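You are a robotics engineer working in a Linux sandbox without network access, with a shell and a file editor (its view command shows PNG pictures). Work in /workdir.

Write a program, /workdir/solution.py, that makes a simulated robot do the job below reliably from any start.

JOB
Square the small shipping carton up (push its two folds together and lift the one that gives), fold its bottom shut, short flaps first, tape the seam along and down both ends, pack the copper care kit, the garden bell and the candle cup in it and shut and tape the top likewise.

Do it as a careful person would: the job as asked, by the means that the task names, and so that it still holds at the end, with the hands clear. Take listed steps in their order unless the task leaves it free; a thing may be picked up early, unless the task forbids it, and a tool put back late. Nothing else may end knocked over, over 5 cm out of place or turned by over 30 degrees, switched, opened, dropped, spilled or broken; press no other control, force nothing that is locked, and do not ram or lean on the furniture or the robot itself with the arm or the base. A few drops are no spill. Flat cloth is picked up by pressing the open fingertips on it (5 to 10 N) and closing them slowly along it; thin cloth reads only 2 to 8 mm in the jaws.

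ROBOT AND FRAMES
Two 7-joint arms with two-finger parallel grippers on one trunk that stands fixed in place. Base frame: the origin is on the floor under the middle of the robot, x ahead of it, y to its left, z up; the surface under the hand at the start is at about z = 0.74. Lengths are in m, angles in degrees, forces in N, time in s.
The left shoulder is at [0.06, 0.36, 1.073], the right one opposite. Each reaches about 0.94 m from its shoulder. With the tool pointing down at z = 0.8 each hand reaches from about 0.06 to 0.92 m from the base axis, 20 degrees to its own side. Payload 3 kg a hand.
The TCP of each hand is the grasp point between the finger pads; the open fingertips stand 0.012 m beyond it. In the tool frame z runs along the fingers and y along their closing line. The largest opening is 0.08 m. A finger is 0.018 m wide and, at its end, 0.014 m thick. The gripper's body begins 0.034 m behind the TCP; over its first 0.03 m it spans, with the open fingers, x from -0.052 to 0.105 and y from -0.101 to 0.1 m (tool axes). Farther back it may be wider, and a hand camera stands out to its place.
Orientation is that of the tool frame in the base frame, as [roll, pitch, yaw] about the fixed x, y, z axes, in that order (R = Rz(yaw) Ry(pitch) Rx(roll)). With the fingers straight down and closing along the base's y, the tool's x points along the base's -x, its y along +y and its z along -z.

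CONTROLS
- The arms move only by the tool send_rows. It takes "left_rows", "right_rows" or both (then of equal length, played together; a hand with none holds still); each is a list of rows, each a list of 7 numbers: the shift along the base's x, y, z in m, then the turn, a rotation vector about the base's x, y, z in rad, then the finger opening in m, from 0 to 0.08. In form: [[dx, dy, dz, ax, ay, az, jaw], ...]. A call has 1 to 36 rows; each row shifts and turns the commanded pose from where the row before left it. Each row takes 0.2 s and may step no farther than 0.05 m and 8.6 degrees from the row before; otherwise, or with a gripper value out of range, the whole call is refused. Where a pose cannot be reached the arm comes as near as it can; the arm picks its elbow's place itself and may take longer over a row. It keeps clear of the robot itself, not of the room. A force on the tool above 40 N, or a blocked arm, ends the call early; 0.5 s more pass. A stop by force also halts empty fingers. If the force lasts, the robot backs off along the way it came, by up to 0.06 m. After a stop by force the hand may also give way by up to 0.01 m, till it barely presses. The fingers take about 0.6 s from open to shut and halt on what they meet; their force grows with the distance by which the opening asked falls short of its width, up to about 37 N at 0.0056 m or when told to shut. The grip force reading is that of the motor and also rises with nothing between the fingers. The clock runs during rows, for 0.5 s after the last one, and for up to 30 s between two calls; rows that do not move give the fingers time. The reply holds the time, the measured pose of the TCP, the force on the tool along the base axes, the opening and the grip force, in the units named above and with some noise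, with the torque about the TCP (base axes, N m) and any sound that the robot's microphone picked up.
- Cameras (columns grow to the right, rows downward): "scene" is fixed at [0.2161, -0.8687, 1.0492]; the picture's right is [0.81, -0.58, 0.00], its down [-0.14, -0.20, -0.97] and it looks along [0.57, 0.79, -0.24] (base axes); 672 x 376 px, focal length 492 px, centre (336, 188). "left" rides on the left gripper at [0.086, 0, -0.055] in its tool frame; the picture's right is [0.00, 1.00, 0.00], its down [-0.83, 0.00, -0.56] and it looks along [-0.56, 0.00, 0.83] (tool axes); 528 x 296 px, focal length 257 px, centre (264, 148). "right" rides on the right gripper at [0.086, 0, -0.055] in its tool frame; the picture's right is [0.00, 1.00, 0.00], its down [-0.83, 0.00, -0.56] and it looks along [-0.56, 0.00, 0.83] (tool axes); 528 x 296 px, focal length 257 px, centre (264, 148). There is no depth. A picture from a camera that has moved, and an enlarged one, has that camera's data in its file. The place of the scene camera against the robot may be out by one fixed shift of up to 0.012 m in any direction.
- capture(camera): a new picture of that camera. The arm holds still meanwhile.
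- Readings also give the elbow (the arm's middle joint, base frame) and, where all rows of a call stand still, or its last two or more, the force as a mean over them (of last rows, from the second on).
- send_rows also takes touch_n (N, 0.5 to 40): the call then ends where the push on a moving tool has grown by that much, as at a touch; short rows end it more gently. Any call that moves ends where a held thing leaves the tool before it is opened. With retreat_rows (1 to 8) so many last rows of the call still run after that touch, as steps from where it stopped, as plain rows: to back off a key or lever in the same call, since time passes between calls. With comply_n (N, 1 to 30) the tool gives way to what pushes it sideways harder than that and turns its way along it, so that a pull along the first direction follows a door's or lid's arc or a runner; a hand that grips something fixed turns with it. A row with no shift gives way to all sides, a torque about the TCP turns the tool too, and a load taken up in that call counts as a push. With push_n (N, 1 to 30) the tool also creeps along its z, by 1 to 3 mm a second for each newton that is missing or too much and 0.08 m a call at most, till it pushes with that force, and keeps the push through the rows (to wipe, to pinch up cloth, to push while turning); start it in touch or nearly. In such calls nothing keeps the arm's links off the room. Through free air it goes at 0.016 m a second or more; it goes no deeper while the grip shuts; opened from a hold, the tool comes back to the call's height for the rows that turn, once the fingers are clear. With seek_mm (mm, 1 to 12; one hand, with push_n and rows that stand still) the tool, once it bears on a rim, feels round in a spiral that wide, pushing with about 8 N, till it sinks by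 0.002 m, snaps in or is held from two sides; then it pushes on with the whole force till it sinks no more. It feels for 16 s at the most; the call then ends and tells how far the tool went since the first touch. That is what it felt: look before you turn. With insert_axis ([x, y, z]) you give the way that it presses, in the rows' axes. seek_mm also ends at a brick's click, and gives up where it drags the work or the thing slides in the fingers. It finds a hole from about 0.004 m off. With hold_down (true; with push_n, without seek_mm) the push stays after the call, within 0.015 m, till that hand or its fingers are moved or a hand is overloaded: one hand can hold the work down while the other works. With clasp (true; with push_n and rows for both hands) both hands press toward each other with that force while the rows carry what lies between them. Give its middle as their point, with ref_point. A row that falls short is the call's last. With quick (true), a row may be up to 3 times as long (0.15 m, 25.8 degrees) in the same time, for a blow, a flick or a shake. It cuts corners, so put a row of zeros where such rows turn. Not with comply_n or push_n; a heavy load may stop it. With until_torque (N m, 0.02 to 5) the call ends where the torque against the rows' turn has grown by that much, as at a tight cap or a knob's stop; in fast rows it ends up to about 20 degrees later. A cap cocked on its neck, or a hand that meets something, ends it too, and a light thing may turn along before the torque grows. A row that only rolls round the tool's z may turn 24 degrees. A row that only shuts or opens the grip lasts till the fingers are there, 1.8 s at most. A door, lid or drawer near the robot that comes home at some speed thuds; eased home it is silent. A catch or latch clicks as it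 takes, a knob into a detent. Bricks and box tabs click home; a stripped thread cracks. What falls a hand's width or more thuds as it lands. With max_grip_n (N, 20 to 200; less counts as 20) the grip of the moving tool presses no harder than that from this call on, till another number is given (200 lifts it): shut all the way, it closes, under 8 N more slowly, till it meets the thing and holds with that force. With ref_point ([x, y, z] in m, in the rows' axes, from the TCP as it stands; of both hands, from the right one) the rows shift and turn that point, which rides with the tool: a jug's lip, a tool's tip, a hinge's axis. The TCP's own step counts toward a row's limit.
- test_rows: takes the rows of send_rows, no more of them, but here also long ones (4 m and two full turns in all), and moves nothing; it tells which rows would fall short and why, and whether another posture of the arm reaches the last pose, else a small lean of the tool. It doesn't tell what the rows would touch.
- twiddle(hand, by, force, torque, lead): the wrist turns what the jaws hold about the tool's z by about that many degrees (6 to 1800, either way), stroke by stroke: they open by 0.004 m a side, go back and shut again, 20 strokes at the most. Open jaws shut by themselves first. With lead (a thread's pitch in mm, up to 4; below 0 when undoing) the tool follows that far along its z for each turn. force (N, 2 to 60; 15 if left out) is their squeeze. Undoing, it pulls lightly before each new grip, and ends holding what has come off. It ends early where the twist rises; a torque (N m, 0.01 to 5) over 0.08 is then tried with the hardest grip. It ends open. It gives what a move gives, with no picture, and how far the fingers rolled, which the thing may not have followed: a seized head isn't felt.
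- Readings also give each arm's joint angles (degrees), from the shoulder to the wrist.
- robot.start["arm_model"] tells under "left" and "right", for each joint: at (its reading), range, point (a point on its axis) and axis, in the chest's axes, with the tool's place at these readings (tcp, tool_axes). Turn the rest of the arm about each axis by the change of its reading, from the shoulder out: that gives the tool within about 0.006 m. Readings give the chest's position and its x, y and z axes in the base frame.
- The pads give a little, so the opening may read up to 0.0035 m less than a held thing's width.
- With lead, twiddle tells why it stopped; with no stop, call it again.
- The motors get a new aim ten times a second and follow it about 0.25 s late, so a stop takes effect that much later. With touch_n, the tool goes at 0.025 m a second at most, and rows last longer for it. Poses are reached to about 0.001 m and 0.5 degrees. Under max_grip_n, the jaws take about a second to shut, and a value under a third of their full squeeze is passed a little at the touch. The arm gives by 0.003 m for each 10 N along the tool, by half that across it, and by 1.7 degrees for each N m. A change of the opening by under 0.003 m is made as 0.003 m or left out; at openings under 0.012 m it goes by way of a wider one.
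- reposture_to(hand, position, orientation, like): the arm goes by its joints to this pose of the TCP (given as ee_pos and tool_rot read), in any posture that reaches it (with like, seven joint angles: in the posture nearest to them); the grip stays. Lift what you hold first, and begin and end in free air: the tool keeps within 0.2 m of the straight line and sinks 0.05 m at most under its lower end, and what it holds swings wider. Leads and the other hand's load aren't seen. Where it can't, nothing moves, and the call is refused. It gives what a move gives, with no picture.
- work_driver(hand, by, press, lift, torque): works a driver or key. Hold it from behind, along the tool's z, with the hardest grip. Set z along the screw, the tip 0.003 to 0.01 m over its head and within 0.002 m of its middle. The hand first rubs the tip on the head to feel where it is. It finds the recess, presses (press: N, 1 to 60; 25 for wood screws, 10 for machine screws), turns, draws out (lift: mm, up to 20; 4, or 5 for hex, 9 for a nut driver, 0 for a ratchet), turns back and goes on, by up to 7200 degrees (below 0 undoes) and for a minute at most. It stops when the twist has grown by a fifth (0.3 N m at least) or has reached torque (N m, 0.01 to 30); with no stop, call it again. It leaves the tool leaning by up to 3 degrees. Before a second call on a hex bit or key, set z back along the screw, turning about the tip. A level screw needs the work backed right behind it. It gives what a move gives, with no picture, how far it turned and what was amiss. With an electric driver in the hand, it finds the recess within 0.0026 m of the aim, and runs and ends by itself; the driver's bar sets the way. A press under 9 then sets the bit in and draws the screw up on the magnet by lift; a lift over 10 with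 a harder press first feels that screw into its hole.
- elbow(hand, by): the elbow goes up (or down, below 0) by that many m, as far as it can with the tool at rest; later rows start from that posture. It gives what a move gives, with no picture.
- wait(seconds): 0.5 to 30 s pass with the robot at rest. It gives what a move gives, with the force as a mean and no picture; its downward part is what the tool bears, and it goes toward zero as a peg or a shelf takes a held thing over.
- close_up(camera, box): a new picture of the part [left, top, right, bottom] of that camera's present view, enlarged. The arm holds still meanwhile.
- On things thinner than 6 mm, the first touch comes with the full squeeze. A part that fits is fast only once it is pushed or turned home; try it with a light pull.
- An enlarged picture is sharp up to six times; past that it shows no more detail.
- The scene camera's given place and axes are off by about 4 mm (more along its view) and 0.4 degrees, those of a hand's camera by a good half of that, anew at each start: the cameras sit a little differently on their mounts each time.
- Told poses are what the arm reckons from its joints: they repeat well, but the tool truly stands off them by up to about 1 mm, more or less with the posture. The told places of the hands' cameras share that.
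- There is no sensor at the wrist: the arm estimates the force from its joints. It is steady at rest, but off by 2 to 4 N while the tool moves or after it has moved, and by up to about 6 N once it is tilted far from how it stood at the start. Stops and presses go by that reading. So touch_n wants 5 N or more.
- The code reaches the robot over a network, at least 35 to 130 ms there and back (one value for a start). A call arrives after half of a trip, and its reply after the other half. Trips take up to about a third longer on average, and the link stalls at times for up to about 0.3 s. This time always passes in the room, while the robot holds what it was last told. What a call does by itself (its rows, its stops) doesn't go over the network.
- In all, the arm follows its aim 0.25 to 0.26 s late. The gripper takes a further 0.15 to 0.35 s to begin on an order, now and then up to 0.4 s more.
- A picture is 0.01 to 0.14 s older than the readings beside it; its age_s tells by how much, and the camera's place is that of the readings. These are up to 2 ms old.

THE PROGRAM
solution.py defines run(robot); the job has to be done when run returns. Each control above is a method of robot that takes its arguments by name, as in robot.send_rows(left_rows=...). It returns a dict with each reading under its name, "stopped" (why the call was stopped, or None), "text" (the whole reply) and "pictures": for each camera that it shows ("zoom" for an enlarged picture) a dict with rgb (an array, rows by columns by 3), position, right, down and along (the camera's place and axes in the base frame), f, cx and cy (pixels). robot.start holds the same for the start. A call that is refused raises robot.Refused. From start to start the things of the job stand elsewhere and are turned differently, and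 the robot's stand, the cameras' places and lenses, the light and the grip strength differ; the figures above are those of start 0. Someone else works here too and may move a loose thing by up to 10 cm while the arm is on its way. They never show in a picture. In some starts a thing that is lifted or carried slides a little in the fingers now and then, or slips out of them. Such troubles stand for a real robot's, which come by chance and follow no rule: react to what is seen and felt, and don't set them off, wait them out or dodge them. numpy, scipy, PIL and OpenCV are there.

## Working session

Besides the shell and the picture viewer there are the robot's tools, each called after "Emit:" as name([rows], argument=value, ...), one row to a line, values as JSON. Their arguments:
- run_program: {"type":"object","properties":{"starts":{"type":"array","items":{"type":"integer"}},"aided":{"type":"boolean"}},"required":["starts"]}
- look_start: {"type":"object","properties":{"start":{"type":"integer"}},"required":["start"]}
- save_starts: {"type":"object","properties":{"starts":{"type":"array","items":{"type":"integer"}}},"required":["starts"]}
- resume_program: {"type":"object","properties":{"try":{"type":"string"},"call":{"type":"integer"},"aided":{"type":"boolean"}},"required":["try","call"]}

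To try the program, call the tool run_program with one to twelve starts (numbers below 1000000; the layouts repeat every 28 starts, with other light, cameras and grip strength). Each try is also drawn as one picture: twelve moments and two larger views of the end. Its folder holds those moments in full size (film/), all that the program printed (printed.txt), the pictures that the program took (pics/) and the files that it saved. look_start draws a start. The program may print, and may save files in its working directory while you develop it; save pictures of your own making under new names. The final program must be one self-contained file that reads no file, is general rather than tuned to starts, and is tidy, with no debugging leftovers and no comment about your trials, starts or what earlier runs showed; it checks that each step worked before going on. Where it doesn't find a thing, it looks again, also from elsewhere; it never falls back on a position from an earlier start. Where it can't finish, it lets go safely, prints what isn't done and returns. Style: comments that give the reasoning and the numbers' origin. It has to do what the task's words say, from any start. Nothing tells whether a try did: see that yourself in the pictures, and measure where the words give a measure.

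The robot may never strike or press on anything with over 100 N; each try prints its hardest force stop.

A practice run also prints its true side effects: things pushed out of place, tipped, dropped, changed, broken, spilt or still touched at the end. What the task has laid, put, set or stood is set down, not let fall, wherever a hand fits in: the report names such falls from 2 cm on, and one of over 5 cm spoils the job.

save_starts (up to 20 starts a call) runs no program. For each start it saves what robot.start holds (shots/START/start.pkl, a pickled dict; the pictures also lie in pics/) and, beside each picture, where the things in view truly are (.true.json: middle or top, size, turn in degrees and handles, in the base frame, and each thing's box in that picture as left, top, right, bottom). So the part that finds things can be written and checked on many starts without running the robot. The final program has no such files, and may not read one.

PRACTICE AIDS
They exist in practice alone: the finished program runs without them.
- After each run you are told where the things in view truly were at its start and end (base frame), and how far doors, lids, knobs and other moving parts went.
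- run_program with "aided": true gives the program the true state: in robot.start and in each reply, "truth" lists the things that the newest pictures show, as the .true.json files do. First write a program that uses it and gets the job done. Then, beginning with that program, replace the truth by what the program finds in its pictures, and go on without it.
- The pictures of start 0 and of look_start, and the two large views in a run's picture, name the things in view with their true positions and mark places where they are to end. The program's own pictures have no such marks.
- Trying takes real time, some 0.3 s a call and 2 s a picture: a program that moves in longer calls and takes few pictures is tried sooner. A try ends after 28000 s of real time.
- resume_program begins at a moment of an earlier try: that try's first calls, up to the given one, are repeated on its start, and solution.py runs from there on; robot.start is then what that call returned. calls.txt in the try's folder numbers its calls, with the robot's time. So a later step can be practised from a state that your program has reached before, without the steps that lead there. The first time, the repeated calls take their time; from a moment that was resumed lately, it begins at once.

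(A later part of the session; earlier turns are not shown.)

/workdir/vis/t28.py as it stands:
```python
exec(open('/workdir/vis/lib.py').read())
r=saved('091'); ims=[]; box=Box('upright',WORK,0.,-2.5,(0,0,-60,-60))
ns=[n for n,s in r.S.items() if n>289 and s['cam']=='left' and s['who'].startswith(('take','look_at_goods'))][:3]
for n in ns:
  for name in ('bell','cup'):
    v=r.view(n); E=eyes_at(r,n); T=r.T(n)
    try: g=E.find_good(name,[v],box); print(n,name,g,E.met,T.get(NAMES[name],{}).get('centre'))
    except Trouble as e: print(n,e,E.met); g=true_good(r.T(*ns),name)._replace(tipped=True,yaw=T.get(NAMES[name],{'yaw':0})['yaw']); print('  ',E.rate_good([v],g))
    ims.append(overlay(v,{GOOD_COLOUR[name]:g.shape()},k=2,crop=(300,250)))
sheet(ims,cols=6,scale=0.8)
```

```bash
cd /workdir && sed -n 1,390p src/e_2_job.py
```

```text
# ---------------------------------------------------------------------------------------
# The job
# ---------------------------------------------------------------------------------------
class Job:
    """Each step raises Trouble if a check fails, and can be begun again after recover()."""

    def __init__(self, robot):
        self.arms = Arms(robot)
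        self.eyes = Eyes(robot, self.arms)
        self.left_edge = None   # of the table (y)
        self.box = None         # as last seen
        self.gun_home = None    # where the gun lay when it was taken, until it is back there
        self.goods = {}         # those that are still on the table
        self.held = {}          # by hand: the name of what it holds, and the pose it took it in
        self.squaring_y = WORK[1]
        self.calibrated = False

    def steps(self):
        return [
            ("find the things", self.survey),
            ("move the goods aside", self.park_goods),
            ("square the carton up", self.square_up),
            ("stand it up", self.stand_up),
            ("fold the bottom's short flaps", self.fold_short_flaps),
            ("fold the bottom's long flaps", self.fold_long_flaps),
            ("tape the bottom", self.seal),
            ("turn the box over", self.turn_over),
            ("spread the top's long flaps", self.spread_long_flaps),
            ("pack the care kit", lambda: self.pack("kit")),
            ("pack the bell", lambda: self.pack("bell")),
            ("pack the cup", lambda: self.pack("cup")),
            ("raise the top's long flaps", self.raise_long_flaps),
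            ("fold the top's short flaps", self.fold_short_flaps),
            ("fold the top's long flaps", self.fold_long_flaps),
            ("tape the top", self.seal),
            ("put the tape gun back", self.tidy_gun),
        ]

    def attempt(self, name, step):
        """Returns whether the step could be done. If not, the hands are left clear."""
        for tries in range(8):
            try:
                if self.holds("left") or self.holds("right"):
                    raise Trouble("a hand is not empty")
                if tries and self.box is not None:
                    self.look_at_box()
                step()
                return True
            except Trouble as trouble:
                print(f"Trying to {name}: {trouble}")
                self.recover()
        return False

    def recover(self):
        """Put back what the hands hold and bring them to rest, as far as that goes."""
        for action, hand in ((self.back_off, "right"), (self.back_off, "left"), (self.put_back, "left"),
                             (self.rest, "left"), (self.put_back, "right"), (self.rest, "right")):
            for _ in range(2):
                try:
                    action(hand)
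                    break
                except Trouble as trouble:
                    print(f"Getting clear: {trouble}")

    def holds(self, hand):
        """The gun's handle, the thinnest thing that is carried, reads 22 mm."""
        if not 0.015 < self.arms.gap(hand) < 0.065:
            self.held.pop(hand, None)
        return hand in self.held

    def put_back(self, hand):
        if self.holds(hand):
            name, (p, R, _) = self.held[hand]
            if name == "gun":
                return self.put_gun_back()
            self.rise_and_fly(**{hand: Pose(at_height(p, 1.0), R)})
            self.set_down(hand, Pose(p, R))

    def back_off(self, hand):
        arms = self.arms
        p, R, jaw = arms.pose(hand)
        if not self.holds(hand):
            if jaw < 0.045:
                arms.grip(hand, 0.05)
            p = p - 0.025 * at_height(R[:, 2], 0)      # fingers that point at a wall leave it
        arms.move(speed=0.1, **{hand: [Pose(p), Pose(at_height(p, max(p[2], OVER_ALL)))]})

    # ----- helpers ---------------------------------------------------------------------
    def rise_and_fly(self, height=OVER_ALL, **goals):
        """First straight up, then to the goals. A hand that holds something stays shut."""
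        ways = {}
        for hand, goal in goals.items():
            p = self.arms.aim[hand].p
            ways[hand] = [Pose(at_height(p, max(p[2], height))), goal._replace(jaw=None if self.holds(hand) else OPEN)]
        self.arms.fly(**ways)

    def rest(self, *hands):
        hands = hands or HANDS
        self.rise_and_fly(**{hand: REST[hand] for hand in hands})
        for hand in hands:
            if not self.holds(hand):
                self.arms.take_posture(hand, REST_JOINTS[hand])

    def both(self, pose_of, steps, speed, touch=None):
        """Move the hands in mirror image through pose_of(hand, *step) for each step."""
        ways = {hand: [pose_of(hand, *step) for step in steps] for hand in HANDS}
        return self.arms.move(speed=speed, turn=25, touch=touch, **ways)

    def approach(self, pose_of, steps):
        """Fly both hands to the box, and make sure that it is still there."""
        self.arms.fly(**{hand: [pose_of(hand, *step) for step in steps] for hand in HANDS})
        self.confirm_box()

    # ----- looking ---------------------------------------------------------------------
    def confirm_box(self):
        if self.eyes.has_moved(self.eyes.shoot(*HANDS), self.box):
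            raise Trouble("the carton is not where it was")

    def search(self, find, *hands, height=OVER_ALL):
        """Look from one lookout after the other until find(views) succeeds."""
        for index in range(len(LOOKOUTS["left"])):
            self.rise_and_fly(height, **{hand: LOOKOUTS[hand][index] for hand in hands})
            try:
                return find(self.eyes.shoot(*hands))
            except Trouble as trouble:
                last = trouble
        raise last

    def look_at_box(self, expected=None):
        """From the resting poses, or else from the lookouts. The carton should be as
        expected, but may still be as it was."""
        def find(views):
            if expected is None and self.box.is_flat:
                return self.eyes.find_flat(views)
            return self.eyes.find_box(views, [self.box] if expected is None else [expected, self.box])

        try:
            self.box = find(self.eyes.shoot(*HANDS))
        except Trouble:
            self.box = self.search(find, *HANDS)
            self.rest()
        return self.box

    def survey(self):
        def find_flat(views):
            self.left_edge = self.left_edge or self.eyes.find_left_edge(views[0])
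            return self.eyes.find_flat(views)

        self.box = self.search(find_flat, *HANDS, height=0)
        gun = self.search(self.eyes.find_gun, "right")
        self.look_at_goods(SIZE)
        # While squaring, the right camera is low and reaches 0.385 m to the right of the
        # lower long wall's middle; it has to stay clear of the gun's roll.
        self.squaring_y = max(WORK[1] - 0.01, gun.place(ROLL_AT)[1] + ROLL_RADIUS + 0.385)

    def look_at_goods(self, names):
        missing = list(names)

        def find(views):
            for name in list(missing):
                try:
                    self.goods[name] = self.eyes.find_good(name, views, self.box)
                    missing.remove(name)
                except Trouble:
                    pass
            if missing:
                raise Trouble(f"the {missing[0]} is not in sight")

        self.search(find, "left")

    # ----- goods -----------------------------------------------------------------------
    def obstacles(self, name):
        others = [good for good in self.goods.values() if good.name != name]
        if self.box.is_flat:
            return others
        return others + [Obstacle(self.box.centre, self.box.yaw, (0.23, 2 * (HALF_SHORT + FLAP), 0.19), False)]

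    def packing_grasp(self, good):
        """The pose in which a good can be taken for packing as it stands, or None."""
        how = packing(good)
        for pose, _, _ in grasps("left", good, how.ahead, how.up, [how.lean], self.obstacles(good.name)):
            if strain("left", pose) < 0.9:
                return pose
        return None

    def strip_start(self):
        """Turning the box over, the left camera comes down to 26 mm over the table up to
        0.245 m to the left of the box's middle. The goods wait beyond that."""
        return max(self.squaring_y, WORK[1]) + 0.255

    def is_parked(self, good):
        return footprint(good)[:, 1].min() > self.strip_start() - 0.008 and self.packing_grasp(good) is not None

    def parking_places(self, good):
        """Free places in the strip, the best first."""
        half = good.size[0] / 2
        first = self.strip_start() + half
        rated = []
        for x in SLOTS.values():
            for y in np.arange(first, max(self.left_edge - half - 0.015, first) + 0.001, 0.015):
                place = good._replace(centre=vec(x, y, TABLE), yaw=-90.0)
                room = room_around(place, self.obstacles(good.name))
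                if room > 0.025 and self.packing_grasp(place):
                    cost = abs(x - SLOTS[good.name]) + 0.5 * abs(y - first - 0.02) + 10 * (0.05 - room)
                    rated.append((cost, place))
        return [place for _, place in sorted(rated, key=lambda entry: entry[0])]

    def nearer_places(self, good):
        """Free places beside the carton that the left hand reaches well, the nearest first."""
        obstacles = self.obstacles(good.name) + [Obstacle(self.box.centre, self.box.yaw, (0.38, 0.27, 0.02), False)]
        places = [good._replace(centre=vec(x, y, TABLE), yaw=-90.0)
                  for x in np.arange(0.6, 0.79, 0.02) for y in np.arange(0.0, self.left_edge - 0.06, 0.02)]
        free = [place for place in places if room_around(place, obstacles) > 0.03 and
                np.linalg.norm(outward("left", place.centre)) < NEAR - 0.01]
        return sorted(free, key=lambda place: np.linalg.norm(place.centre - good.centre))[:20]

    def take(self, hand, good, grasp):
        """Close a hand on a good, after a look from above and one from beside it."""
        arms = self.arms
        arms.fly(**{hand: Pose(grasp.p + 0.1 * EZ, grasp.R, OPEN)})
        seen = self.goods[good.name] = self.eyes.find_good(good.name, self.eyes.shoot(hand), self.box)
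        turn = 0.0 if good.round else wrap(seen.yaw - good.yaw, 180)
        if np.linalg.norm(seen.centre - good.centre) > 0.02 or abs(turn) > 15:
            raise Trouble(f"the {good.name} is not where it was")
        grasp = Pose(seen.centre + rot(EZ, turn) @ (grasp.p - good.centre), rot(EZ, turn) @ grasp.R)
        arms.move(speed=0.1, **{hand: Pose(grasp.p + 0.05 * EZ, grasp.R)})
        if arms.move(touch=12, **{hand: grasp}):
            raise Trouble(f"a finger came down on the {good.name}")
        if self.eyes.shoot(hand)[0].share(seen.shape(), GOOD_COLOUR[good.name]) < 0.5:
            raise Trouble(f"the {good.name} is not between the fingers")
        arms.grip(hand, 0.0)
        self.held[hand] = good.name, grasp
        if not self.holds(hand):
            raise Trouble(f"the fingers missed the {good.name}")

    def set_down(self, hand, goal, jaw=OPEN):
        """Lower a hand's load and let go. If it has slid in the fingers, it lands early."""
        self.arms.move(speed=0.07, **{hand: Pose(goal.p + 0.025 * EZ, goal.R)})
        self.arms.move(touch=7, **{hand: Pose(goal.p + 0.0005 * EZ)})
        self.arms.grip(hand, jaw)
        self.held.pop(hand, None)

    def transfer(self, hand, good, places):
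        """Bring a good to one of the places. Returns whether there was a way to."""
        arms = self.arms
        for grasp, goal in islice(transfers(hand, good, places, self.obstacles(good.name)), 40):
            # 0.07 m lifts its foot over the other goods.
            way = [Pose(p + up * EZ, R) for (p, R, _), heights in
                   ((grasp, (0.1, 0, 0.07)), (goal, (0.07, 0, 0.1))) for up in heights]
            if arms.can_fly(hand, way):
                self.take(hand, good, grasp)
                arms.move(speed=0.08, **{hand: arms.shifted(hand, 0.07 * EZ)})
                arms.fly(speed=0.15, **{hand: way[3]})
                self.set_down(hand, goal)
                return True
        return False

    def drag(self, hand, good):
        """Press on a good and draw it 7 cm nearer. Returns whether there was a way to."""
        out = azimuth(outward(hand, good.centre))
        for swerve in (0, 30, -30, 60, -60):
            goal = good._replace(centre=good.centre - 0.07 * heading(out + swerve))
            # The arm gives by 3 mm for 10 N.
            way = [tip_pose(place.centre + (good.size[2] + up) * EZ, leaning(out, 45), 0.01, TIP_FAR_SIDE)
                   for place, up in ((good, 0.08), (good, 0.012), (good, -0.0025), (goal, -0.0025), (goal, 0.08))]
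            if room_around(goal, self.obstacles(good.name)) > 0.015 and self.arms.can_fly(hand, way):
                self.arms.fly(**{hand: way[:2]})
                self.arms.move(speed=0.02, **{hand: way[2:4]})
                self.arms.move(speed=0.1, **{hand: way[4]})
                return True
        return False

    def park(self, waiting):
        """Make one move toward parking these goods, by the first means that works."""
        far = [good for good in waiting if np.linalg.norm(outward("left", good.centre)) > NEAR]
        between_slots = [good for good in self.goods.values()
                         if min(abs(good.centre[0] - x) for x in SLOTS.values()) > 0.012]
        if (any(self.transfer("left", good, self.parking_places(good)) for good in waiting) or
                any(self.transfer("left", good, self.nearer_places(good)) for good in far)):
            return
        if far:
            self.rise_and_fly(left=LEFT_ASIDE)
            if any(self.transfer("right", good, self.nearer_places(good)) for good in far):
                return self.rest("right")
        # Only the kit is flat enough to be dragged without tipping.
        for hand in HANDS:
            if any(self.drag(hand, good) for good in far if good.name == "kit"):
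                return self.rest(hand)
        if not any(self.transfer("left", good, self.parking_places(good)) for good in between_slots):
            raise Trouble("there is no way to move the goods aside")

    def park_goods(self):
        for _ in range(9):
            self.look_at_goods(self.goods)
            waiting = [good for good in self.goods.values() if not self.is_parked(good)]
            if not waiting:
                return
            self.park(sorted(waiting, key=lambda good: -good.size[2]))
        raise Trouble("the goods are still in the way")

    def make_room(self, good):
        """Park the goods anew. From one that has come to lie close to it, the box is first
        drawn away by 0.15 m, which lets the hand's bar in between."""
        if not any(transfers("left", good, self.parking_places(good), self.obstacles(good.name))):
            self.swivel(0, WORK - 0.15 * EY)
        self.park_goods()
        self.rest()

    def in_box(self, how, height):
        box = self.box
        return Pose(box.centre + how.across * box.across + height * EZ, leaning(box.yaw - 90, how.box_lean))

    def is_packed(self, name):
        self.arms.fly(left=self.in_box(PACKING["kit"], 0.26))
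        return self.eyes.is_in_box(name, *self.eyes.shoot("left"), self.box)

    def pack(self, name):
        try:
            self.look_at_goods([name])
        except Trouble:
            if not self.is_packed(name):       # as it would be, had it slipped out over the box
                raise
        else:
            self.put_in_box(name)
            if not self.is_packed(name):
                raise Trouble(f"the {name} is not seen in the box")
        del self.goods[name]

    def put_in_box(self, name):
        arms = self.arms
        if self.packing_grasp(self.goods[name]) is None:
            self.make_room(self.goods[name])
        self.swivel(0)
        good = self.goods[name]
        how, grasp = packing(good), self.packing_grasp(good)
        if grasp is None:
            raise Trouble(f"there is no room to take the {name}")
        self.take("left", good, grasp)
        above = self.in_box(how, 0.26)
        arms.move(left=Pose(at_height(arms.aim["left"].p, above.p[2])), speed=0.1)
        arms.fly(left=above, speed=0.15)
        self.confirm_box()
        self.set_down("left", self.in_box(how, how.height), 0.07)
        arms.move(left=above, speed=0.1)

    # ----- the flat carton -------------------------------------------------------------
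    def slide_flat(self):
        """Slide the carton under the open right fingers to where it is squared."""
        arms = self.arms
        goal = vec(WORK[0], self.squaring_y - 0.075, TABLE)
        for _ in range(6):
            self.rise_and_fly(0.9, right=view_pose(self.box.centre, 0, 22, 0.42))
            flat = self.box = self.eyes.find_flat(self.eyes.shoot("right"))
            turn = wrap(90 - flat.yaw)
            if np.linalg.norm(goal - flat.centre) < 0.012 and abs(turn) < 4:
                return
            turn = np.clip(turn, -60, 60)

            def pose(t, up):
                # The carton only turns with the fingers while it slides, hence the detour.
                p = flat.centre + t * (goal - flat.centre) + 0.04 * sin(180 * t) * EY + up * EZ
                return tip_pose(p, leaning(180 + (t - 0.5) * turn), OPEN, TIP_MIDDLE)

            arms.fly(right=[pose(0, 0.12), pose(0, 0.025)])
            # The carton is 12 mm thick; 5 mm less gives about 12 N.
            arms.move(right=pose(0, 0.007), speed=0.03)
            arms.move(right=[pose(0.5, 0.007), pose(1, 0.007)], speed=0.08, turn=20)
            arms.move(right=pose(1, 0.1))
            self.box = flat._replace(centre=goal, yaw=flat.yaw + turn)
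        raise Trouble("the flat carton does not slide into place")

    def calibrate(self):
        """Three views for each camera, from different sides and distances."""
        views = self.eyes.shoot(*HANDS)
        for hand in HANDS:
            target = self.box.centre + (0.06 * EY if hand == "left" else 0)
            for turn, slant, distance in ((10, 28, 0.30), (-100, 32, 0.36)):
                self.arms.fly(**{hand: view_pose(target, turn * SIDE[hand], slant, distance)})
                views += self.eyes.shoot(hand)
            self.rest(hand)
        self.box = self.eyes.calibrate(views, self.box)
        self.calibrated = True

    def square_up(self):
        if self.box.is_flat:
            self.slide_flat()
            self.rest()
            if self.calibrated:
```

```bash
cd /workdir && sed -n 391,770p src/e_2_job.py
```

```text
                self.look_at_box()
            else:
                self.calibrate()
        if abs(self.box.shear) > 15:
            self.push_folds()
        if abs(self.box.shear) > 15:
            raise Trouble("the carton does not stay square")

    def push_folds(self):
        """Push the folds together. The right one gives: it is led up and over in an arc."""
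        arms, box = self.arms, self.box
        opened = 90 + box.shear
        middle = box.centre + 0.075 * cos(opened) * box.along       # of the lower long wall

        def tip(hand, out, up, lean=5, edge=TIP_FAR_SIDE):
            R = leaning(box.yaw if hand == "left" else box.yaw + 180, -lean)
            return tip_pose(middle + SIDE[hand] * out * box.along + up * EZ, R, 0.05, edge)

        def arc(angle, more, rise=0.0):
            """The right fold swings on a short wall, 0.15 m, round the lower wall's edge."""
            radius, angle = 0.15 + more, max(angle, opened + 0.4)
            return tip("right", 0.11 + radius * cos(angle), BOARD + radius * sin(angle) + rise)

        arms.fly(left=tip("left", 0.125, 0.08), right=arc(0, 0.015, 0.07))
        self.confirm_box()
        # The left fold lies on the table, the right one 8 mm higher. 8 mm of squeeze on
        # each side gives the friction that lifts it.
        arms.move(left=tip("left", 0.119, 0.009), right=arc(0, 0.009, 0.007), speed=0.08)
        arms.move(left=tip("left", 0.119, 0.0019), right=arc(0, 0.009), speed=0.012)
        arms.move(left=tip("left", 0.102, 0.0019), right=arc(0, -0.008), speed=0.02)
        arms.move(left=[tip("left", out, 0.0019) for out in (0.102, 0.102, 0.106, 0.110, 0.114)],
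                  right=[arc(*s) for s in ((5.5, -0.008), (10.5, -0.006), (15.5, -0.003), (20.5, -0.001), (30, 0))],
                  speed=0.04)
        self.box = box._replace(centre=middle - 0.05 * box.along, shear=-45.0)     # should it stop here
        # The left short wall comes up too; the left hand leans away from it.
        arms.move(left=tip("left", 0.121, 0.0025, 33, TIP_CAMERA_SIDE), speed=0.03)
        arms.move(right=[arc(*s) for s in ((45, -0.001), (60, -0.002), (75, -0.003), (90, -0.006), (97, -0.01))],
                  speed=0.08)
        arms.move(left=[tip("left", *s, TIP_CAMERA_SIDE) for s in ((0.15, 0.03, 33), (0.2, 0.12, 33), (0.27, 0.27, 20))],
                  speed=0.1)
        # Folded card springs back by some 40 degrees, so it is held that far past square.
        arms.move(right=[arc(110, -0.006), arc(126, -0.006)], speed=0.1)
        arms.wait(20)
        arms.move(right=[arc(110, -0.003), arc(90, 0), arc(70, 0.02), arc(70, 0.1)], speed=0.12)
        self.rest()
        self.look_at_box(Box("lying", middle + 0.03 * box.along, box.yaw, -5.0))

    # ----- moving the box --------------------------------------------------------------
    def turn_between_hands(self, start, axis, half, goal, steps):
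        """Clasp two opposite walls with the open fingertips and roll the box about the
        line between them (azimuth `axis`), carrying the middle of that line from `start`
        to `goal` and the line itself onto y. Steps are (roll, tilt, height), where tilt
        raises the wrists over the line."""
        def pose(hand, step, gap, rise=0.0):
            roll, tilt, height = steps[step]
            share = np.clip((step % len(steps) - 1) / (len(steps) - 3), 0, 1)
            yaw = axis + share * wrap(90 - axis)
            R = rot(heading(yaw), roll) @ leaning(yaw if hand == "left" else yaw + 180, tilt - 90)
            out = SIDE[hand] * (half + gap + 0.009 * abs(sin(tilt)))
            p = start + share * (goal - start) + out * heading(yaw) + (height + rise) * EZ
            return tip_pose(p, R, 0.05, TIP_MIDDLE)

        squeeze = -0.0035      # about 8 N, which the walls bear
        self.approach(pose, [(0, 0.05, 0.2), (0, 0.03, 0.06)])
        self.both(pose, [(0, 0.015)], 0.1)
        self.both(pose, [(0, squeeze)], 0.02)
        self.both(pose, [(step, squeeze) for step in range(1, len(steps) - 1)], 0.1)
        self.both(pose, [(-1, squeeze)], 0.04)
        self.both(pose, [(-1, 0.015)], 0.03)
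        self.both(pose, [(-1, 0.025, 0.05), (-1, 0.06, 0.2)], 0.2)
        self.rest()

    def stand_up(self):
        """Stand the tube on its far end, so that the bottom flaps point up."""
        box = self.box
        if box.stance == "lying":
            up = 0.10                                   # keeps the hands' bars over the goods
            over_middle = up - (HALF_SHORT + BOARD / 2)
            start = box.centre + over_middle * np.tan(np.radians(box.shear)) * box.along
            # The corners are 0.164 m from the line between the hands.
            heights = ((0, up), (0, 0.14), (22, 0.175), (45, 0.18), (68, 0.175), (90, 0.155), (90, 0.1315))
            self.turn_between_hands(start, box.yaw, HALF_LONG + BOARD / 2, WORK + over_middle * EX,
                                    [(roll - 38, 35, height) for roll, height in heights])
            if self.look_at_box(Box("inverted", WORK, 90.0)).stance == "lying":
                raise Trouble("the tube is still lying")

    def turn_over(self):
        """Roll the box over onto its taped bottom. The hands start tilted up and, being
        upside down by then, end tilted the other way."""
        box = self.box
        steps = [(0, 35, 0.093), (0, 35, 0.13), (20, 25, 0.17), (45, 14, 0.19), (90, 0, 0.2),
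                 (135, -14, 0.19), (160, -22, 0.17), (180, -28, 0.13), (180, -28, 0.098)]
        # The box has the same outline either way up; the tape tells which it is.
        if self.tape_on_top(box._replace(stance="inverted")):
            self.turn_between_hands(box.centre, box.yaw + 90, HALF_SHORT + BOARD / 2, WORK, steps)
        self.look_at_box(Box("upright", WORK, 0.0, -box.shear))
        unturned = self.box._replace(stance="inverted", flaps=(90.0,) * 4)
        if self.tape_on_top(unturned):
            self.box = unturned
            raise Trouble("the box has not turned over")

    def tape_on_top(self, box):
        band = [np.array([box.point(x, y, 0) for x in (-0.1, 0.1) for y in (-0.012, 0.012)])]
        # The shaded inside of the open box is of a like hue, but only in patches.
        return min(view.share(band, "orange") for view in self.eyes.shoot(*HANDS)) > 0.7

    def swivel(self, yaw, place=WORK):
        """Bring the standing box to a place at `yaw` (0 or 90), holding it by the long flap
        on its right or far side."""
        arms = self.arms
        for _ in range(3):
            box = self.box
            turn, lean = wrap(yaw - box.yaw), np.clip(box.flaps[3], -55, 25)
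            if abs(turn) < 5 and np.linalg.norm(box.centre - place) < 0.018:
                return

            # The flap stays as the fingers hold it; it is left leaning out, so that the
            # short flaps can swing past it.
            last = lean if lean < -35 else -6.0

            def pose(t, out=0.062, jaw=None):
                now = box._replace(centre=box.centre + t * (place - box.centre), yaw=box.yaw + t * turn)
                angle = lean + min(1.0, 3 * t) * (last - lean)
                p = now.point(0, -HALF_SHORT + out * sin(angle), out * cos(angle))
                return Pose(p, rot(now.along, -angle) @ leaning(now.yaw + 180), jaw)

            arms.fly(right=pose(0, 0.122, 0.05))
            self.confirm_box()
            arms.move(right=pose(0), speed=0.08)
            if not 0.001 < arms.grip("right", 0.0) < 0.01:
                raise Trouble("the fingers missed the long flap")
            self.box = box._replace(yaw=box.yaw + turn / 2)       # should it stop on the way
            arms.move(right=[pose(t) for t in np.arange(1, 7) / 6], speed=0.1, turn=25)
            arms.grip("right", 0.04)
            arms.move(right=pose(1, 0.122))
            self.rest("right")
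            self.look_at_box(box._replace(centre=place, yaw=yaw, flaps=(*box.flaps[:3], last)))
        raise Trouble("the box does not follow its flap")

    # ----- flaps -----------------------------------------------------------------------
    def fold_short_flaps(self):
        """With the seam along y, each hand pushes a short flap in and down with one finger
        and then draws it toward its wall. Bent to 160 degrees it springs back to about level."""
        def pose(hand, inside, up):
            # `inside`: the pad of the inner finger from the wall. The hands are moved a
            # little away from their cameras, which must clear the near long flap.
            along = SIDE[hand] * (HALF_LONG - BOARD / 2 - inside + OPEN / 2)
            return tip_pose(self.box.point(along, 0.012, up - BOARD), leaning(self.box.yaw + 90), OPEN, TIP_MIDDLE)

        self.swivel(90)
        for hold in (5, 15, 25):
            self.approach(pose, [(-0.035, 0.13)])
            self.both(pose, [(-0.035, 0.055)], 0.1)
            self.both(pose, [(0, 0.055), (0.02, 0.04), (0.02, 0), (0.019, -0.036)], 0.06)
            self.both(pose, [(0.011, -0.036)], 0.03)
            self.arms.wait(hold)
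            self.both(pose, [(0.02, -0.036), (0.02, 0.0), (0.01, 0.06), (0.0, 0.13)], 0.06)
            self.rest()
            box = self.look_at_box(self.box._replace(flaps=(95.0, 95.0, *self.box.flaps[2:])))
            # Under 87 degrees they would catch the long flaps.
            if min(box.flaps[:2]) > 60 and min(self.eyes.short_flap_angles(self.eyes.views, box)) > 87:
                return
        raise Trouble("the short flaps do not stay down")

    def at_long_flap(self, hand, inside, up, lean=45):
        """With the seam along x: both fingertips of a hand `inside` the long wall on its
        side and `up` from the hinge, the hand leaning in from outside."""
        point = self.box.point(0, SIDE[hand] * (FLAP - inside), up)
        return tip_pose(point, leaning(self.box.yaw + 90 * SIDE[hand], -lean), 0.06)

    def with_long_flaps(self, angle):
        return self.box._replace(flaps=(*self.box.flaps[:2], angle, angle))

    def spread_long_flaps(self):
        """Bend the long flaps out to 120 degrees; they stay at about 60, out of the hand's way."""
        def pose(hand, inside, up):
            return self.at_long_flap(hand, inside, up, 25)

        self.approach(pose, [(0, 0.13)])
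        self.both(pose, [(0.013, 0.087), (0.026, 0.054)], 0.1)
        self.both(pose, [(-0.02, 0.052), (-0.045, 0.03), (-0.053, 0.002), (-0.046, -0.026)], 0.08)
        self.both(pose, [(-0.05, 0.002), (-0.04, 0.037), (-0.02, 0.062), (-0.02, 0.12)], 0.1)
        self.rest()
        if max(self.look_at_box(self.with_long_flaps(-60.0)).flaps[2:]) > -45:
            raise Trouble("the long flaps do not stay spread")

    def raise_long_flaps(self):
        """Push the spread flaps 43 degrees past upright. They spring back to lean in a little,
        into the short flaps' way, so they are then nudged out to 20 degrees."""
        pose = self.at_long_flap
        self.rest()
        if min(self.look_at_box().flaps[2:]) < -25:
            self.approach(pose, [(-0.1, 0.12)])
            self.both(pose, [(-0.1, 0.03, 50), (-0.085, 0.005, 60)], 0.15)
            self.both(pose, [(-0.05, 0.012, 60), (-0.03, 0.03, 60), (-0.005, 0.05, 50), (0.025, 0.04), (0.029, 0.037)], 0.08)
            self.both(pose, [(0.01, 0.05), (-0.03, 0.06), (-0.04, 0.11, 35)], 0.1)
            self.box = self.with_long_flaps(7.0)
        self.approach(pose, [(0.008, 0.12, 25)])
        self.both(pose, [(0.021, 0.087, 25), (0.034, 0.054, 25), (-0.003, 0.054, 25)], 0.08)
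        self.both(pose, [(0.025, 0.06, 25), (0.008, 0.13, 25)], 0.08)
        self.rest()
        if not all(-25 < angle < 1 for angle in self.look_at_box(self.with_long_flaps(-8.0)).flaps[2:]):
            raise Trouble("the long flaps do not stand up")

    def fold_long_flaps(self):
        """Fold both long flaps flat at once, so that the light box does not tip. After
        10 s they spring back to about 45 degrees, where one hand can cover both."""
        pose = self.at_long_flap
        if self.box.flaps[3] < 25:
            self.swivel(0)
        self.approach(pose, [(-0.06, 0.12)])
        self.both(pose, [(-0.045, 0.05)], 0.1)
        if self.both(pose, [(-0.005, 0.05), (0.025, 0.04), (0.045, 0.02)], 0.05, touch=15):
            raise Trouble("something is in the long flaps' way")
        self.both(pose, [(0.05, 0.003), (0.05, 0.0)], 0.025)
        self.arms.wait(10)
        self.both(pose, [(0.045, 0.025), (0.01, 0.05), (-0.03, 0.09)], 0.06)
        self.rest()
        if min(self.look_at_box(self.with_long_flaps(45.0)).flaps[2:]) < 33:
            raise Trouble("the long flaps spring back too far")

    # ----- tape ------------------------------------------------------------------------
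    def seal(self):
        box = self.box
        if self.tape_on_top(box) and self.is_sealed():      # by an earlier attempt
            return
        # The far wall is near the end of the right arm's reach.
        if box.centre[0] > WORK[0] + 0.008 or np.linalg.norm(box.centre - WORK) > 0.03 or abs(box.yaw) > 6:
            low = box.hinge - 0.04
            self.turn_between_hands(box.centre, box.yaw + 90, HALF_SHORT + BOARD / 2, WORK,
                                    [(0, 35, low + rise) for rise in (0, 0.012, 0.012, 0.001)])
            self.look_at_box()
        self.hold_seam()
        self.take_gun()
        self.tape()
        self.put_gun_back()
        self.rest()
        self.look_at_box(self.box)
        if not self.is_sealed():
            raise Trouble("the strip does not reach from wall to wall")

    def is_sealed(self):
        """Each hand looks at one end. To get behind the far wall, the right one turns its
        camera outward and looks back between its fingers."""
        box = self.box
        for hand, end, pose in (("left", -1, view_pose(box.point(-0.08, 0, 0), -10, 45, 0.34)),
                                ("right", 1, Pose(box.point(0.13, -0.02, 0.09), leaning(box.yaw, 22)))):
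            self.arms.fly(**{hand: [Pose(pose.p + 0.05 * EZ, pose.R), pose]})
            taped = self.eyes.is_taped(*self.eyes.shoot(hand), box, end)
            self.rest(hand)
            if not taped:
                return False
        return True

    def hold_seam(self):
        """The left hand holds both long flaps down near their near end, a finger on each."""
        def pose(up, jaw):
            return tip_pose(self.box.point(-0.08, 0, up), leaning(self.box.yaw + 180, -30), jaw)

        self.arms.fly(left=pose(0.1, OPEN))
        self.confirm_box()
        self.arms.move(left=[pose(0.03, OPEN), pose(0.012, 0.07)], speed=0.05)
        self.arms.move(left=[pose(0.003, 0.06), pose(-0.008, 0.06)], speed=0.012)
        self.box = self.with_long_flaps(90.0)
        self.confirm_box()

    def take_gun(self):
        arms = self.arms

        def grasp(up):
            return Pose(gun.place(GUN_GRIP.p) + up * EZ, gun.R @ GUN_GRIP.R, 0.05)

        gun = self.search(self.eyes.find_gun, "right")
        arms.fly(right=grasp(0.1))
        gun = self.eyes.find_gun(self.eyes.shoot("right"))
        arms.move(right=[grasp(0.1), grasp(0.04)], speed=0.12)
        if arms.move(right=grasp(0), touch=12):
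            raise Trouble("a finger came down on the gun")
        arms.grip("right", 0.0)
        if not 0.018 < arms.gap("right") < 0.026 or np.abs(self.eyes.find_slide()[:2]).max() > 0.008:
            raise Trouble("the fingers missed the gun's handle")
        self.held["right"] = "gun", grasp(0)
        self.gun_home = self.gun_home or gun
        way = gun_way(gun, GUN_GRIP, 0.05)
        arms.move(right=way[0], speed=0.06)
        arms.fly(right=way[1:])

    def put_gun_back(self):
        arms, home = self.arms, self.gun_home
        try:
            grip, clearance = slid_grip(self.eyes.find_slide()), 0.05
        except Trouble:
            grip, clearance = slid_grip((0.05, 0, 0)), 0.12       # somewhere along the handle
        goal = Pose(home.place(grip.p), home.R @ grip.R)
        arms.fly(right=gun_way(home, grip, clearance)[::-1])
        self.set_down("right", goal, 0.05)
        arms.move(right=Pose(goal.p + 0.15 * EZ))
        gun = self.search(self.eyes.find_gun, "right")
        if np.linalg.norm(gun.place(ROLL_AT) - home.place(ROLL_AT)) < 0.025 and gun.R[:, 0] @ home.R[:, 0] > cos(15):
            self.gun_home = None

    def tidy_gun(self):
        """Needed only if the gun has slipped or slid on its way back."""
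        if self.gun_home:
            self.take_gun()
            self.put_gun_back()
            self.rest("right")
        if self.gun_home:
            raise Trouble("the gun does not lie where it lay")

    def tape(self):
        """Run the roller up the far wall, along the seam and down the near wall."""
        roller = Roller(self.arms, self.eyes, self.box)
        roller.come_beside()
        self.arms.heard = ""
        try:
            self.tape_far_wall(roller)
            self.tape_seam(roller)
            self.tape_near_wall(roller)
        finally:
            roller.leave()

    @staticmethod
    def tape_far_wall(roller):
        """The roller meets the wall at 0.126 m, and the gun gives by 2 mm for each newton.
        The tape sticks from 4 N on, which is about all that a weak grip can bring. So the
        gun leans over the box as far as its side plate allows, and its weight helps."""
        roller.roll((0.134, -0.051, 8), speed=0.1)
        if roller.follow_slide():
            roller.roll((0.134, -0.051, 8))
        roller.roll((0.111, -0.051, 5), speed=0.03)
        # The push has to keep growing, for jaws that were prised open do not spring back.
        roller.roll((0.098, -0.004, 8), speed=0.05)
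        # The roller is lifted over the edge, where it would catch; the tape bridges the gap.
        roller.roll((0.108, 0.006, 8), (0.108, 0.016, 4))
        roller.follow_slide()

    def tape_seam(self, roller):
        arms, box = self.arms, self.box
        roller.roll((0.102, 0.015))
        if not roller.press((0.1, 0.006), EZ):
            raise Trouble("the roller does not bear on the flaps as it should")
        if "snap" in arms.heard:
            raise Trouble("the tape has torn at the far edge")
        roller.roll((0.02, 0.006))
        # The tape now holds the far half, and the left hand moves out of the gun's lane.
        beside = leaning(box.yaw + 90, -40)
        arms.move(left=arms.shifted("left", vec(-0.03, 0, 0.05)))
        arms.fly(left=[arms.shifted("left", 0.1 * EY), tip_pose(box.point(0.02, 0.06, 0.035), beside, 0.06)])
        arms.move(left=tip_pose(box.point(0.02, 0.06, 0.008), beside), speed=0.05)
        arms.move(left=tip_pose(box.point(0.02, 0.06, -0.0075), beside), speed=0.012)
        if roller.follow_slide():
            roller.roll((0.01, 0.006))
        roller.roll((-0.108, 0.006))

    def tape_near_wall(self, roller):
        # Round the edge the gun swings until it points at the wall, clear of the edge.
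        roller.roll((-0.122, 0.007, 15), (-0.131, 0.0, 35), (-0.132, -0.01, 60), (-0.131, -0.016, 82))
        roller.follow_slide()
        roller.press((-0.118, -0.016, 82), -self.box.along)
        roller.roll((-0.117, -0.046, 82))
        # Backing off pulls the tape over the blade.
        roller.roll((-0.135, -0.046, 70), (-0.15, -0.046, 45), (-0.2, -0.046, 25), speed=0.08)


def run(robot):
    job = Job(robot)
    steps = job.steps()
    for index, (name, step) in enumerate(steps):
        if not job.attempt(name, step):
            print("Not done: " + ", ".join(name for name, _ in steps[index:]) + ".")
            return
    print("The goods are packed and the carton is taped at both ends.")
```

```bash
cd /workdir && cat vis/lib.py && cat tools/build.py && ls runs 2>/dev/null | tail -5; ls | head -40
```

```text
import sys,glob,json,os,pickle,time
sys.path.insert(0,'/workdir/tools'); os.chdir('/workdir')
import ds
from PIL import Image
SRC=''.join(open(f).read() for f in sorted(glob.glob('/workdir/src/[a-y]_*.py')))
exec(SRC)
np.set_printoptions(precision=4,suppress=True,linewidth=200)
_d=open('/workdir/src/dev.py').read()
exec(_d[_d.index("NAMES = "):_d.index("class TruthEyes")])
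def fm(v, n=1): return '(' + ' '.join(f'{x:.{n}f}' for x in v) + ')'
def tdict(*truths):
    return {t['name'].replace('small shipping carton','c').strip():t for T in truths for t in (T or [])}
def loadpic(f):
    m=json.load(open(f[:-4]+'.json')); m['rgb']=np.array(Image.open(f).convert('RGB')); return m
def proj(m,P):
    d=np.atleast_2d(P)-np.array(m['position']); z=d@np.array(m['along'])
    return np.stack([m['cx']+m['f']*(d@np.array(m['right']))/z, m['cy']+m['f']*(d@np.array(m['down']))/z],1)
def sheet(ims,out='v/a.png',cols=3,scale=1.0,labels=None):
    ims=[cv2.resize(i,None,fx=scale,fy=scale,interpolation=cv2.INTER_AREA if scale<1 else cv2.INTER_CUBIC) if scale!=1 else i.copy() for i in ims]
    h=max(i.shape[0] for i in ims); w=max(i.shape[1] for i in ims); R=(len(ims)+cols-1)//cols
    M=np.zeros((h*R,w*cols,3),np.uint8)
    for k,i in enumerate(ims):
        if i.ndim==2: i=np.dstack([i]*3)
        i=np.ascontiguousarray(i)
        if labels: cv2.putText(i,str(labels[k]),(3,12),0,0.4,(255,255,0),1)
        M[(k//cols)*h:(k//cols)*h+i.shape[0],(k%cols)*w:(k%cols)*w+i.shape[1]]=i
    Image.fromarray(M).save(out)
def white_of(m):
    rgb=m['rgb']+4.0; xs,ys=np.meshgrid(np.arange(0.6,0.87,0.01),np.arange(-0.6,0.26,0.01)); p=proj(m,np.column_stack([xs.ravel(),ys.ravel(),np.full(xs.size,0.74)])).astype(int)
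    p=p[(p[:,0]>=0)&(p[:,0]<528)&(p[:,1]>=0)&(p[:,1]<210)]; c=rgb[p[:,1],p[:,0]]; c=c[np.log(c[:,0]/c[:,2])<0.5]
    return np.median(c/c[:,1:2],0)*np.median(c[:,1])
class Run:
    def __init__(s,run,white=None):
        s.S={x['n']:x for x in ds.shots(run)}; s.mount={h:np.zeros(6) for h in HANDS}
        s.white=white or {h:white_of(ds.load(next(x for x in s.S.values() if x['cam']==h))) for h in HANDS if any(x['cam']==h for x in s.S.values())}
    def view(s,n):
        x=s.S[n]; h=x['cam']; return View(h,ds.load(x),Pose(*x['poses'][h]),s.white[h],s.mount[h])
    def views(s,*ns): return [s.view(n) for n in ns]
    def T(s,*ns): return tdict(*[s.S[n]['truth'] for n in ns])
def overlay(v,shapes,k=2,crop=None,wire=False):
    im=cv2.resize(v.picture['rgb'],None,fx=k,fy=k,interpolation=cv2.INTER_CUBIC)
    P=lambda p:(int(round(((p[0]+0.5)*k-0.5)*16)),int(round(((p[1]+0.5)*k-0.5)*16)))
    allp=[]
    for colour,shape in shapes.items():
        e,b,sp,n=v.outline(shape)
        if not len(sp): continue
        o=v.edges(sp,n,colour,2); allp.append(sp)
        for p,x in zip(sp,o): cv2.circle(im,P(p),12,(0,255,0) if abs(x)<1.5 else (255,0,255),-1,cv2.LINE_AA,4)
        if wire:
            for part in shape: cv2.polylines(im,[np.array([P(p) for p in cv2.convexHull(v.project(part).astype(np.float32))[:,0]])],True,(0,255,255),1,cv2.LINE_AA,4)
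    if crop is None:
        for c in cv2.findContours((cv2.resize(v.free,None,fx=k,fy=k)<0.5).astype(np.uint8),cv2.RETR_LIST,cv2.CHAIN_APPROX_SIMPLE)[0]: cv2.polylines(im,[c],True,(0,0,255),1)
    else:
        allp=allp or [v.project(np.vstack(next(iter(shapes.values()))))]
        a=np.vstack(allp); c=(a.min(0)+a.max(0))/2*k; w,h=crop; x=int(np.clip(c[0]-w/2,0,im.shape[1]-w)); y=int(np.clip(c[1]-h/2,0,im.shape[0]-h)); im=im[y:y+h,x:x+w]
    return im
def calibrated(run,src=None):
    r=Run(src or run); ns=[n for n,s in r.S.items() if 'calibrate' in s['who'] and s['cam']!='scene']; t=true_flat(r.T(*ns))
    x,q=fit(r.views(*ns),lambda x:{'brown':t._replace(centre=vec(x[0],x[1],TABLE),yaw=x[2]).shape()},[*t.centre[:2],t.yaw]+[0]*12,[0.02,0.02,5]+([0.005]*3+[0.002,0.002,0.003])*2,lambda x:{'left':x[3:9],'right':x[9:15]})
    R=Run(run,r.white); R.mount={'left':x[3:9],'right':x[9:15]}; return R
def saved(run):
    d=glob.glob(f'/workdir/runs/{run}*')[0]; D=pickle.load(open(d+'/dev.pkl','rb')); r=Run(run,D['white']); r.mount=dict(D['mount']); return r
class FakeArms:
    def __init__(s,x): s.x=x
    def pose(s,h): return Pose(*s.x['poses'][h])
def eyes_at(r,n):
    E=Eyes(None,FakeArms(r.S[n])); E.shoot=lambda *h:[r.view(n)]; E.mount=r.mount; return E
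#!/usr/bin/env python3
"""build.py [truth] [stop=N] [from=RUN:STEP] [final]"""
import sys,glob,pickle,base64,os
os.chdir('/workdir'); a=sys.argv[1:]; DEV={}
for x in a:
    if x.startswith('stop='): DEV['stop']=int(x[5:])
    elif x.startswith('from='):
        r,i=x[5:].split(':'); d=glob.glob(f'runs/{r}*')[0]; st=pickle.load(open(d+'/dev.pkl','rb'))['states'][int(i)]
        DEV['state']=base64.b64encode(pickle.dumps(st)).decode(); print('resume',os.path.basename(d),'call',st['n'])
    elif x.startswith('exp='): EXP=open(x[4:]).read(); DEV['exp']=True
    elif '=' in x: DEV[x.split('=')[0]]=eval(x.split('=',1)[1])
    else: DEV[x]=True
s=''.join(open(f).read() for f in sorted(glob.glob('src/[a-y]_*.py')))
if DEV.get('final'): s=''.join(l for l in s.splitlines(True) if not l.rstrip().endswith('# DEV'))
else: s+=f'\nDEV={DEV!r}\n'+open('src/dev.py').read()
if DEV.get('exp'): s+=EXP
compile(s,'solution.py','exec'); open('solution.py','w').write(s)
089_start58
090_start137
090_start61
090_start66
091_start58
__pycache__
ex
pics
runs
shots
solution.py
src
src_071
src_082
src_086
src_truth
start0
tools
v
vis
```

```bash
cd /workdir && cat src/dev.py; python3 vis/t28.py
```

```text
# ======================= development only =======================
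import pickle, base64, traceback, sys
np.set_printoptions(precision=4, suppress=True, linewidth=200)
LOG = open('log.txt', 'w')
def log(*a): print(*a, file=LOG, flush=True)
def fm(v, n=1): return '(' + ' '.join(f'{x:.{n}f}' for x in v) + ')'
class Spy:
    """counts calls, logs readings, keeps the truth"""
    def __init__(s, robot, n0):
        s.r = robot; s.start = robot.start; s.Refused = robot.Refused; s.n = n0; s.truth = {}; s.shots = []; s.step = ''; s.job = None; s.fresh = {}; s.carried = {}
    def __getattr__(s, name):
        f = getattr(s.r, name)
        def call(**kw):
            s.n += 1
            cut = False
            if name == 'send_rows' and DEV.get('drop') and s.job:
                for h in HANDS:
                    held = s.job.held.get(h)
                    if not held: s.carried[h] = 0
                    elif h + '_rows' in kw and ('transfer' not in str([f.name for f in traceback.extract_stack()])) and DEV['drop'].get(held[0]) and any(q in s.step for q in DEV.get('dropin', ('pack', 'tape', 'gun'))):
                        rows = kw[h + '_rows']; k = DEV['drop'][held[0]][0] - s.carried[h]; s.carried[h] += len(rows)
                        if k < len(rows):
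                            log('!! inject', held[0], DEV['drop'][held[0]].pop(0)); cut = True
                            k = min(max(k, 0), 32)
                            kw = {h + '_rows': rows[:k] + [(rows[k + j][:6] if k + j < len(rows) else [0] * 6) + [s.job.arms.gap(h) + 0.008] for j in range(3)]}
            r = f(**kw)
            if cut:
                s.n += 1; r = dict(s.r.send_rows(**{list(kw)[0]: [[0] * 7] * 4})); r['stopped'] = 'injected drop'
            fr = sys._getframe(1); who = []
            while fr:
                if (isinstance(fr.f_locals.get('self'), (Job, Roller)) or fr.f_code.co_name.startswith('tape_')) and fr.f_code.co_name not in ('roll', 'both', 'approach', 'rise_and_fly', 'search', 'confirm_box', 'find', 'attempt', '<lambda>'): who.append(f'{fr.f_code.co_name}:{fr.f_lineno}')
                fr = fr.f_back
            who = '<'.join(who[:2])
            for t in r.get('truth') or []:
                k = t['name'].replace('small shipping carton', 'c').strip(); s.truth[k] = t; s.fresh[k] = s.n
            if name in ('capture', 'close_up'):
                a = s.job.arms
                s.shots.append(dict(n=s.n, cam=kw['camera'], step=s.step, who=who, truth=r.get('truth'), poses={h: tuple(a.pose(h)) for h in HANDS}))
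            elif 'left_ee_pos' in r:
                hs = [h for h in HANDS if h + '_rows' in kw or kw.get('hand') == h] or HANDS
                extra = [l for l in r['text'].split('\n') if not l.startswith(('left_', 'right_', 'chest', 'time', 'left joints', 'right joints', 'stops so far'))]
                if name != 'test_rows':
                    log(f"{s.n} [{r['time']:.0f}] {who}", *[f"{h[0].upper()} p{fm(r[h+'_ee_pos'],3)} F{fm(r[h+'_ft_force'],0)} {'T'+fm(r[h+'_torque'],2)+' ' if DEV.get('T') else ''}g{r[h+'_finger_gap']*1000:.1f}{'/%.0f' % r[h+'_grip_force'] if DEV.get('T') else ''} q{fm(r[h+'_joint angles'],0)}" for h in hs], ' | '.join(extra)[:300])
            return r
        return call
NAMES = {'kit': 'copper care kit', 'bell': 'garden bell', 'cup': 'candle cup'}
def true_flat(T):
    t = T['c']; yaw = wrap(t['yaw'] + 180)
    return Box('lying', at_height(vec(*t['centre']) - 0.075 * heading(yaw), TABLE), yaw, FLAT_SHEAR)
def true_box(T, guess):
    F = vec(*T['c']['centre']); yaw = guess.yaw + wrap(T['c']['yaw'] - guess.yaw, 180)
    s = heading(yaw); n = EZ if guess.stance == 'lying' else heading(yaw + 90)
    toleft = -heading(T['c']['yaw'])
    W = {k: vec(*T[f'c {k} wall']['centre']) for k in ('left', 'right', 'back') if f'c {k} wall' in T}
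    th = next((T[f'c {k} wall']['now'] if k != 'back' else 180 - T[f'c {k} wall']['now'] for k in W), 90.0)
    sg = np.sign(((next(iter(W.values())) if W else guess.centre + 0.07 * EZ) - F) @ n)
    lp = sg * n * sin(th) - toleft * cos(th)
    cs = [F + HALF_SHORT * lp] + [w + {'left': -HALF_LONG * toleft, 'right': HALF_LONG * toleft, 'back': -HALF_SHORT * lp}[k] for k, w in W.items()]
    c = np.mean(cs, 0); shear = np.degrees(np.arcsin(sg * lp @ s))
    end = 'top' if guess.stance == 'upright' else 'bottom'
    names = ['left', 'right'][::int(np.sign(toleft @ s))] + ['back', 'front'][::int(sg)]
    return Box(guess.stance, at_height(c, TABLE), yaw, shear, tuple(T.get(f'c {w} {end} flap', {}).get('now', g) for w, g in zip(names, guess.flaps)))
def true_good(T, name):
    t = T[NAMES[name]]
    return Good(name, at_height(t['centre'], TABLE), t['yaw'] if name == 'kit' else 0.0)
def true_gun(T):
    t = T['red tape gun']; return Gun(vec(*t['handles'][0]), rot(EZ, t['yaw']))
def true_slide(job, T):
    t = T.get('red tape gun')
    if not t: return ''
    p, R, _ = job.arms.pose('right'); G = R @ GUN_GRIP.R.T; o = p - G @ GUN_GRIP.p
    H = G.T @ (vec(*t['handles'][0]) - o); C = G.T @ (vec(*t['centre']) - o)
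    return ' true ' + fm((H[0] * 1000, (H[2] + (C[2] - H[2]) * 0.062 / (C[0] - H[0])) * 1000, np.degrees((H[2] - C[2]) / (C[0] - H[0]))))
def sbox(b): return f'{b.stance} {fm(b.centre[:2],4)} yaw {b.yaw:.1f} shear {b.shear:.1f} flaps {fm(b.flaps,0)}'
class TruthEyes: pass
def watch(job, spy):
    """log each vision result beside the truth"""
    E = job.eyes
    def recent(): return {k: t for k, t in spy.truth.items() if spy.n - spy.fresh[k] < 3}
    def diff(a, b): return f'err {fm((a.centre - b.centre)[:2] * 1000)} {wrap(a.yaw - b.yaw, 180):.1f}'
    def show(name, r, a):
        T = recent(); met = f' met {getattr(E, "met", 0):.2f}'
        if name in ('find_flat', 'calibrate'): return sbox(r) + (' ' + diff(r, true_flat(T)) if 'c' in T else '') + (' mounts ' + ' '.join(fm(E.mount[h] * 1000) for h in HANDS) if name == 'calibrate' else '')
        if name == 'find_box':
            t = true_box(T, r) if 'c' in T else None
            return sbox(r) + met + (f' {diff(r, t)} true shear {t.shear:.1f} flaps {fm(t.flaps, 0)} tilt {T["c"]["tilt"]}' if t else '')
        if name == 'find_good': return f'{r.name} {fm(r.centre[:2], 4)} {r.yaw:.0f} {"TIPPED" * r.tipped}' + met + (f' {diff(r, true_good(T, r.name))} tilt {T[NAMES[r.name]]["tilt"]}' if NAMES[r.name] in T else '')
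        if name == 'find_gun':
            t = true_gun(T) if 'red tape gun' in T else None
            return f'{fm(r.p[:2], 4)} {azimuth(r.R[:, 0]):.1f}' + met + (f' err {fm((r.place(GUN_GRIP.p) - t.place(GUN_GRIP.p)) * 1000)} {wrap(azimuth(r.R[:, 0]) - azimuth(t.R[:, 0])):.1f}' if t else '')
        if name == 'find_slide': return fm(r * (1000, 1000, 1)) + met + true_slide(job, T)
        return str(r)
    def wrapped(name):
        f = getattr(E, name)
        def call(*a):
            try: r = f(*a)
            except Trouble as e: log('   >', name, 'TROUBLE', e, f'met {getattr(E, "met", 0):.2f}'); raise
            try: log('   >', name, show(name, r, a))
            except Exception as e: log('   >', name, r, repr(e))
            return r
        return call
    for name in ('find_left_edge', 'find_flat', 'calibrate', 'find_box', 'has_moved', 'short_flap_angles', 'is_taped', 'is_in_box', 'find_good', 'find_gun', 'find_slide'): setattr(E, name, wrapped(name))
    if DEV.get('weak'):
        tg = job.take_gun
        def take_gun():
            spy.send_rows(right_rows=[[0, 0, 0, 0, 0, 0, job.arms.aim['right'].jaw]], max_grip_n=20 if spy.step.startswith('6') else 200); tg()
        job.take_gun = take_gun
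    rec = job.recover
    def recover():
        log('!! recover', traceback.format_exc().strip().split('\n')[-1]); rec()
        if DEV.get('once'): raise RuntimeError('once')
    job.recover = recover
def plain(v):
    if hasattr(v, '_fields'): return ('NT', type(v).__name__, [plain(x) for x in v])
    if isinstance(v, dict): return {k: plain(x) for k, x in v.items()}
    return v
def unplain(v):
    if isinstance(v, tuple) and len(v) == 3 and isinstance(v[0], str) and v[0] == 'NT': return globals()[v[1]](*[unplain(x) for x in v[2]])
    if isinstance(v, dict): return {k: unplain(x) for k, x in v.items()}
    return v
def run(robot):
    st = pickle.loads(base64.b64decode(DEV['state'])) if DEV.get('state') else None
    spy = Spy(robot, st['n'] if st else 0); job = spy.job = Job(spy); states = {}; watch(job, spy)
    if st:
        job.__dict__.update(unplain(st['job'])); job.left_edge = job.left_edge or job.table[1]; job.eyes.mount = st['mount']; job.eyes.white = st['white']
        for h in HANDS: job.arms.aim[h] = job.arms.aim[h]._replace(jaw=st['jaw'][h])
    try:
        if DEV.get('exp'):
            spy.n = DEV.get('n', spy.n); i = -1; experiment(job, spy)
        for i, (name, step) in enumerate(job.steps()):
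            if DEV.get('exp') or st and i < st['i']: continue
            states[i] = dict(i=i, n=spy.n, mount=dict(job.eyes.mount), white=dict(job.eyes.white), jaw={h: job.arms.aim[h].jaw for h in HANDS}, job=plain({k: v for k, v in job.__dict__.items() if k not in ('arms', 'eyes', 'recover', 'take_gun')}))
            if i >= DEV.get('stop', 99): break
            spy.step = f'{i} {name}'; log(f'== {i} {name} (call {spy.n})')
            if not job.attempt(name, step): raise RuntimeError('gave up')
        print('ok', i, 'calls', spy.n)
    except Exception as e:
        print('FAILED', spy.step, 'call', spy.n, repr(e)[:150]); log(traceback.format_exc())
    pickle.dump(dict(states=states, shots=spy.shots, white=job.eyes.white, mount=job.eyes.mount), open('dev.pkl', 'wb'))
291 bell Good(name='bell', centre=array([0.684 , 0.2729, 0.74  ]), yaw=np.float64(164.6875881217414), tipped=True) 0.9285714285714286 [0.685, 0.273, 0.759]
291 cup Good(name='cup', centre=array([0.7694, 0.1334, 0.74  ]), yaw=np.float64(-1.4048850015032949e-11), tipped=False) 0.8461538461538461 [0.77, 0.132, 0.764]
293 bell Good(name='bell', centre=array([0.6854, 0.2736, 0.74  ]), yaw=np.float64(159.71820642111535), tipped=True) 0.9642857142857143 [0.685, 0.273, 0.759]
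293 cup Good(name='cup', centre=array([0.7694, 0.1335, 0.74  ]), yaw=np.float64(-5.000188816008631e-10), tipped=False) 0.7586206896551724 [0.77, 0.132, 0.764]
295 the bell is not in sight 0.5
   (Good(name='bell', centre=array([0.6937, 0.2641, 0.74  ]), yaw=np.float64(-75.80145677794617), tipped=True), 0.27436706484580525)
295 the cup is not in sight 0.5
   (Good(name='cup', centre=array([0.77 , 0.132, 0.74 ]), yaw=np.float64(0.0), tipped=True), 0.0)
```

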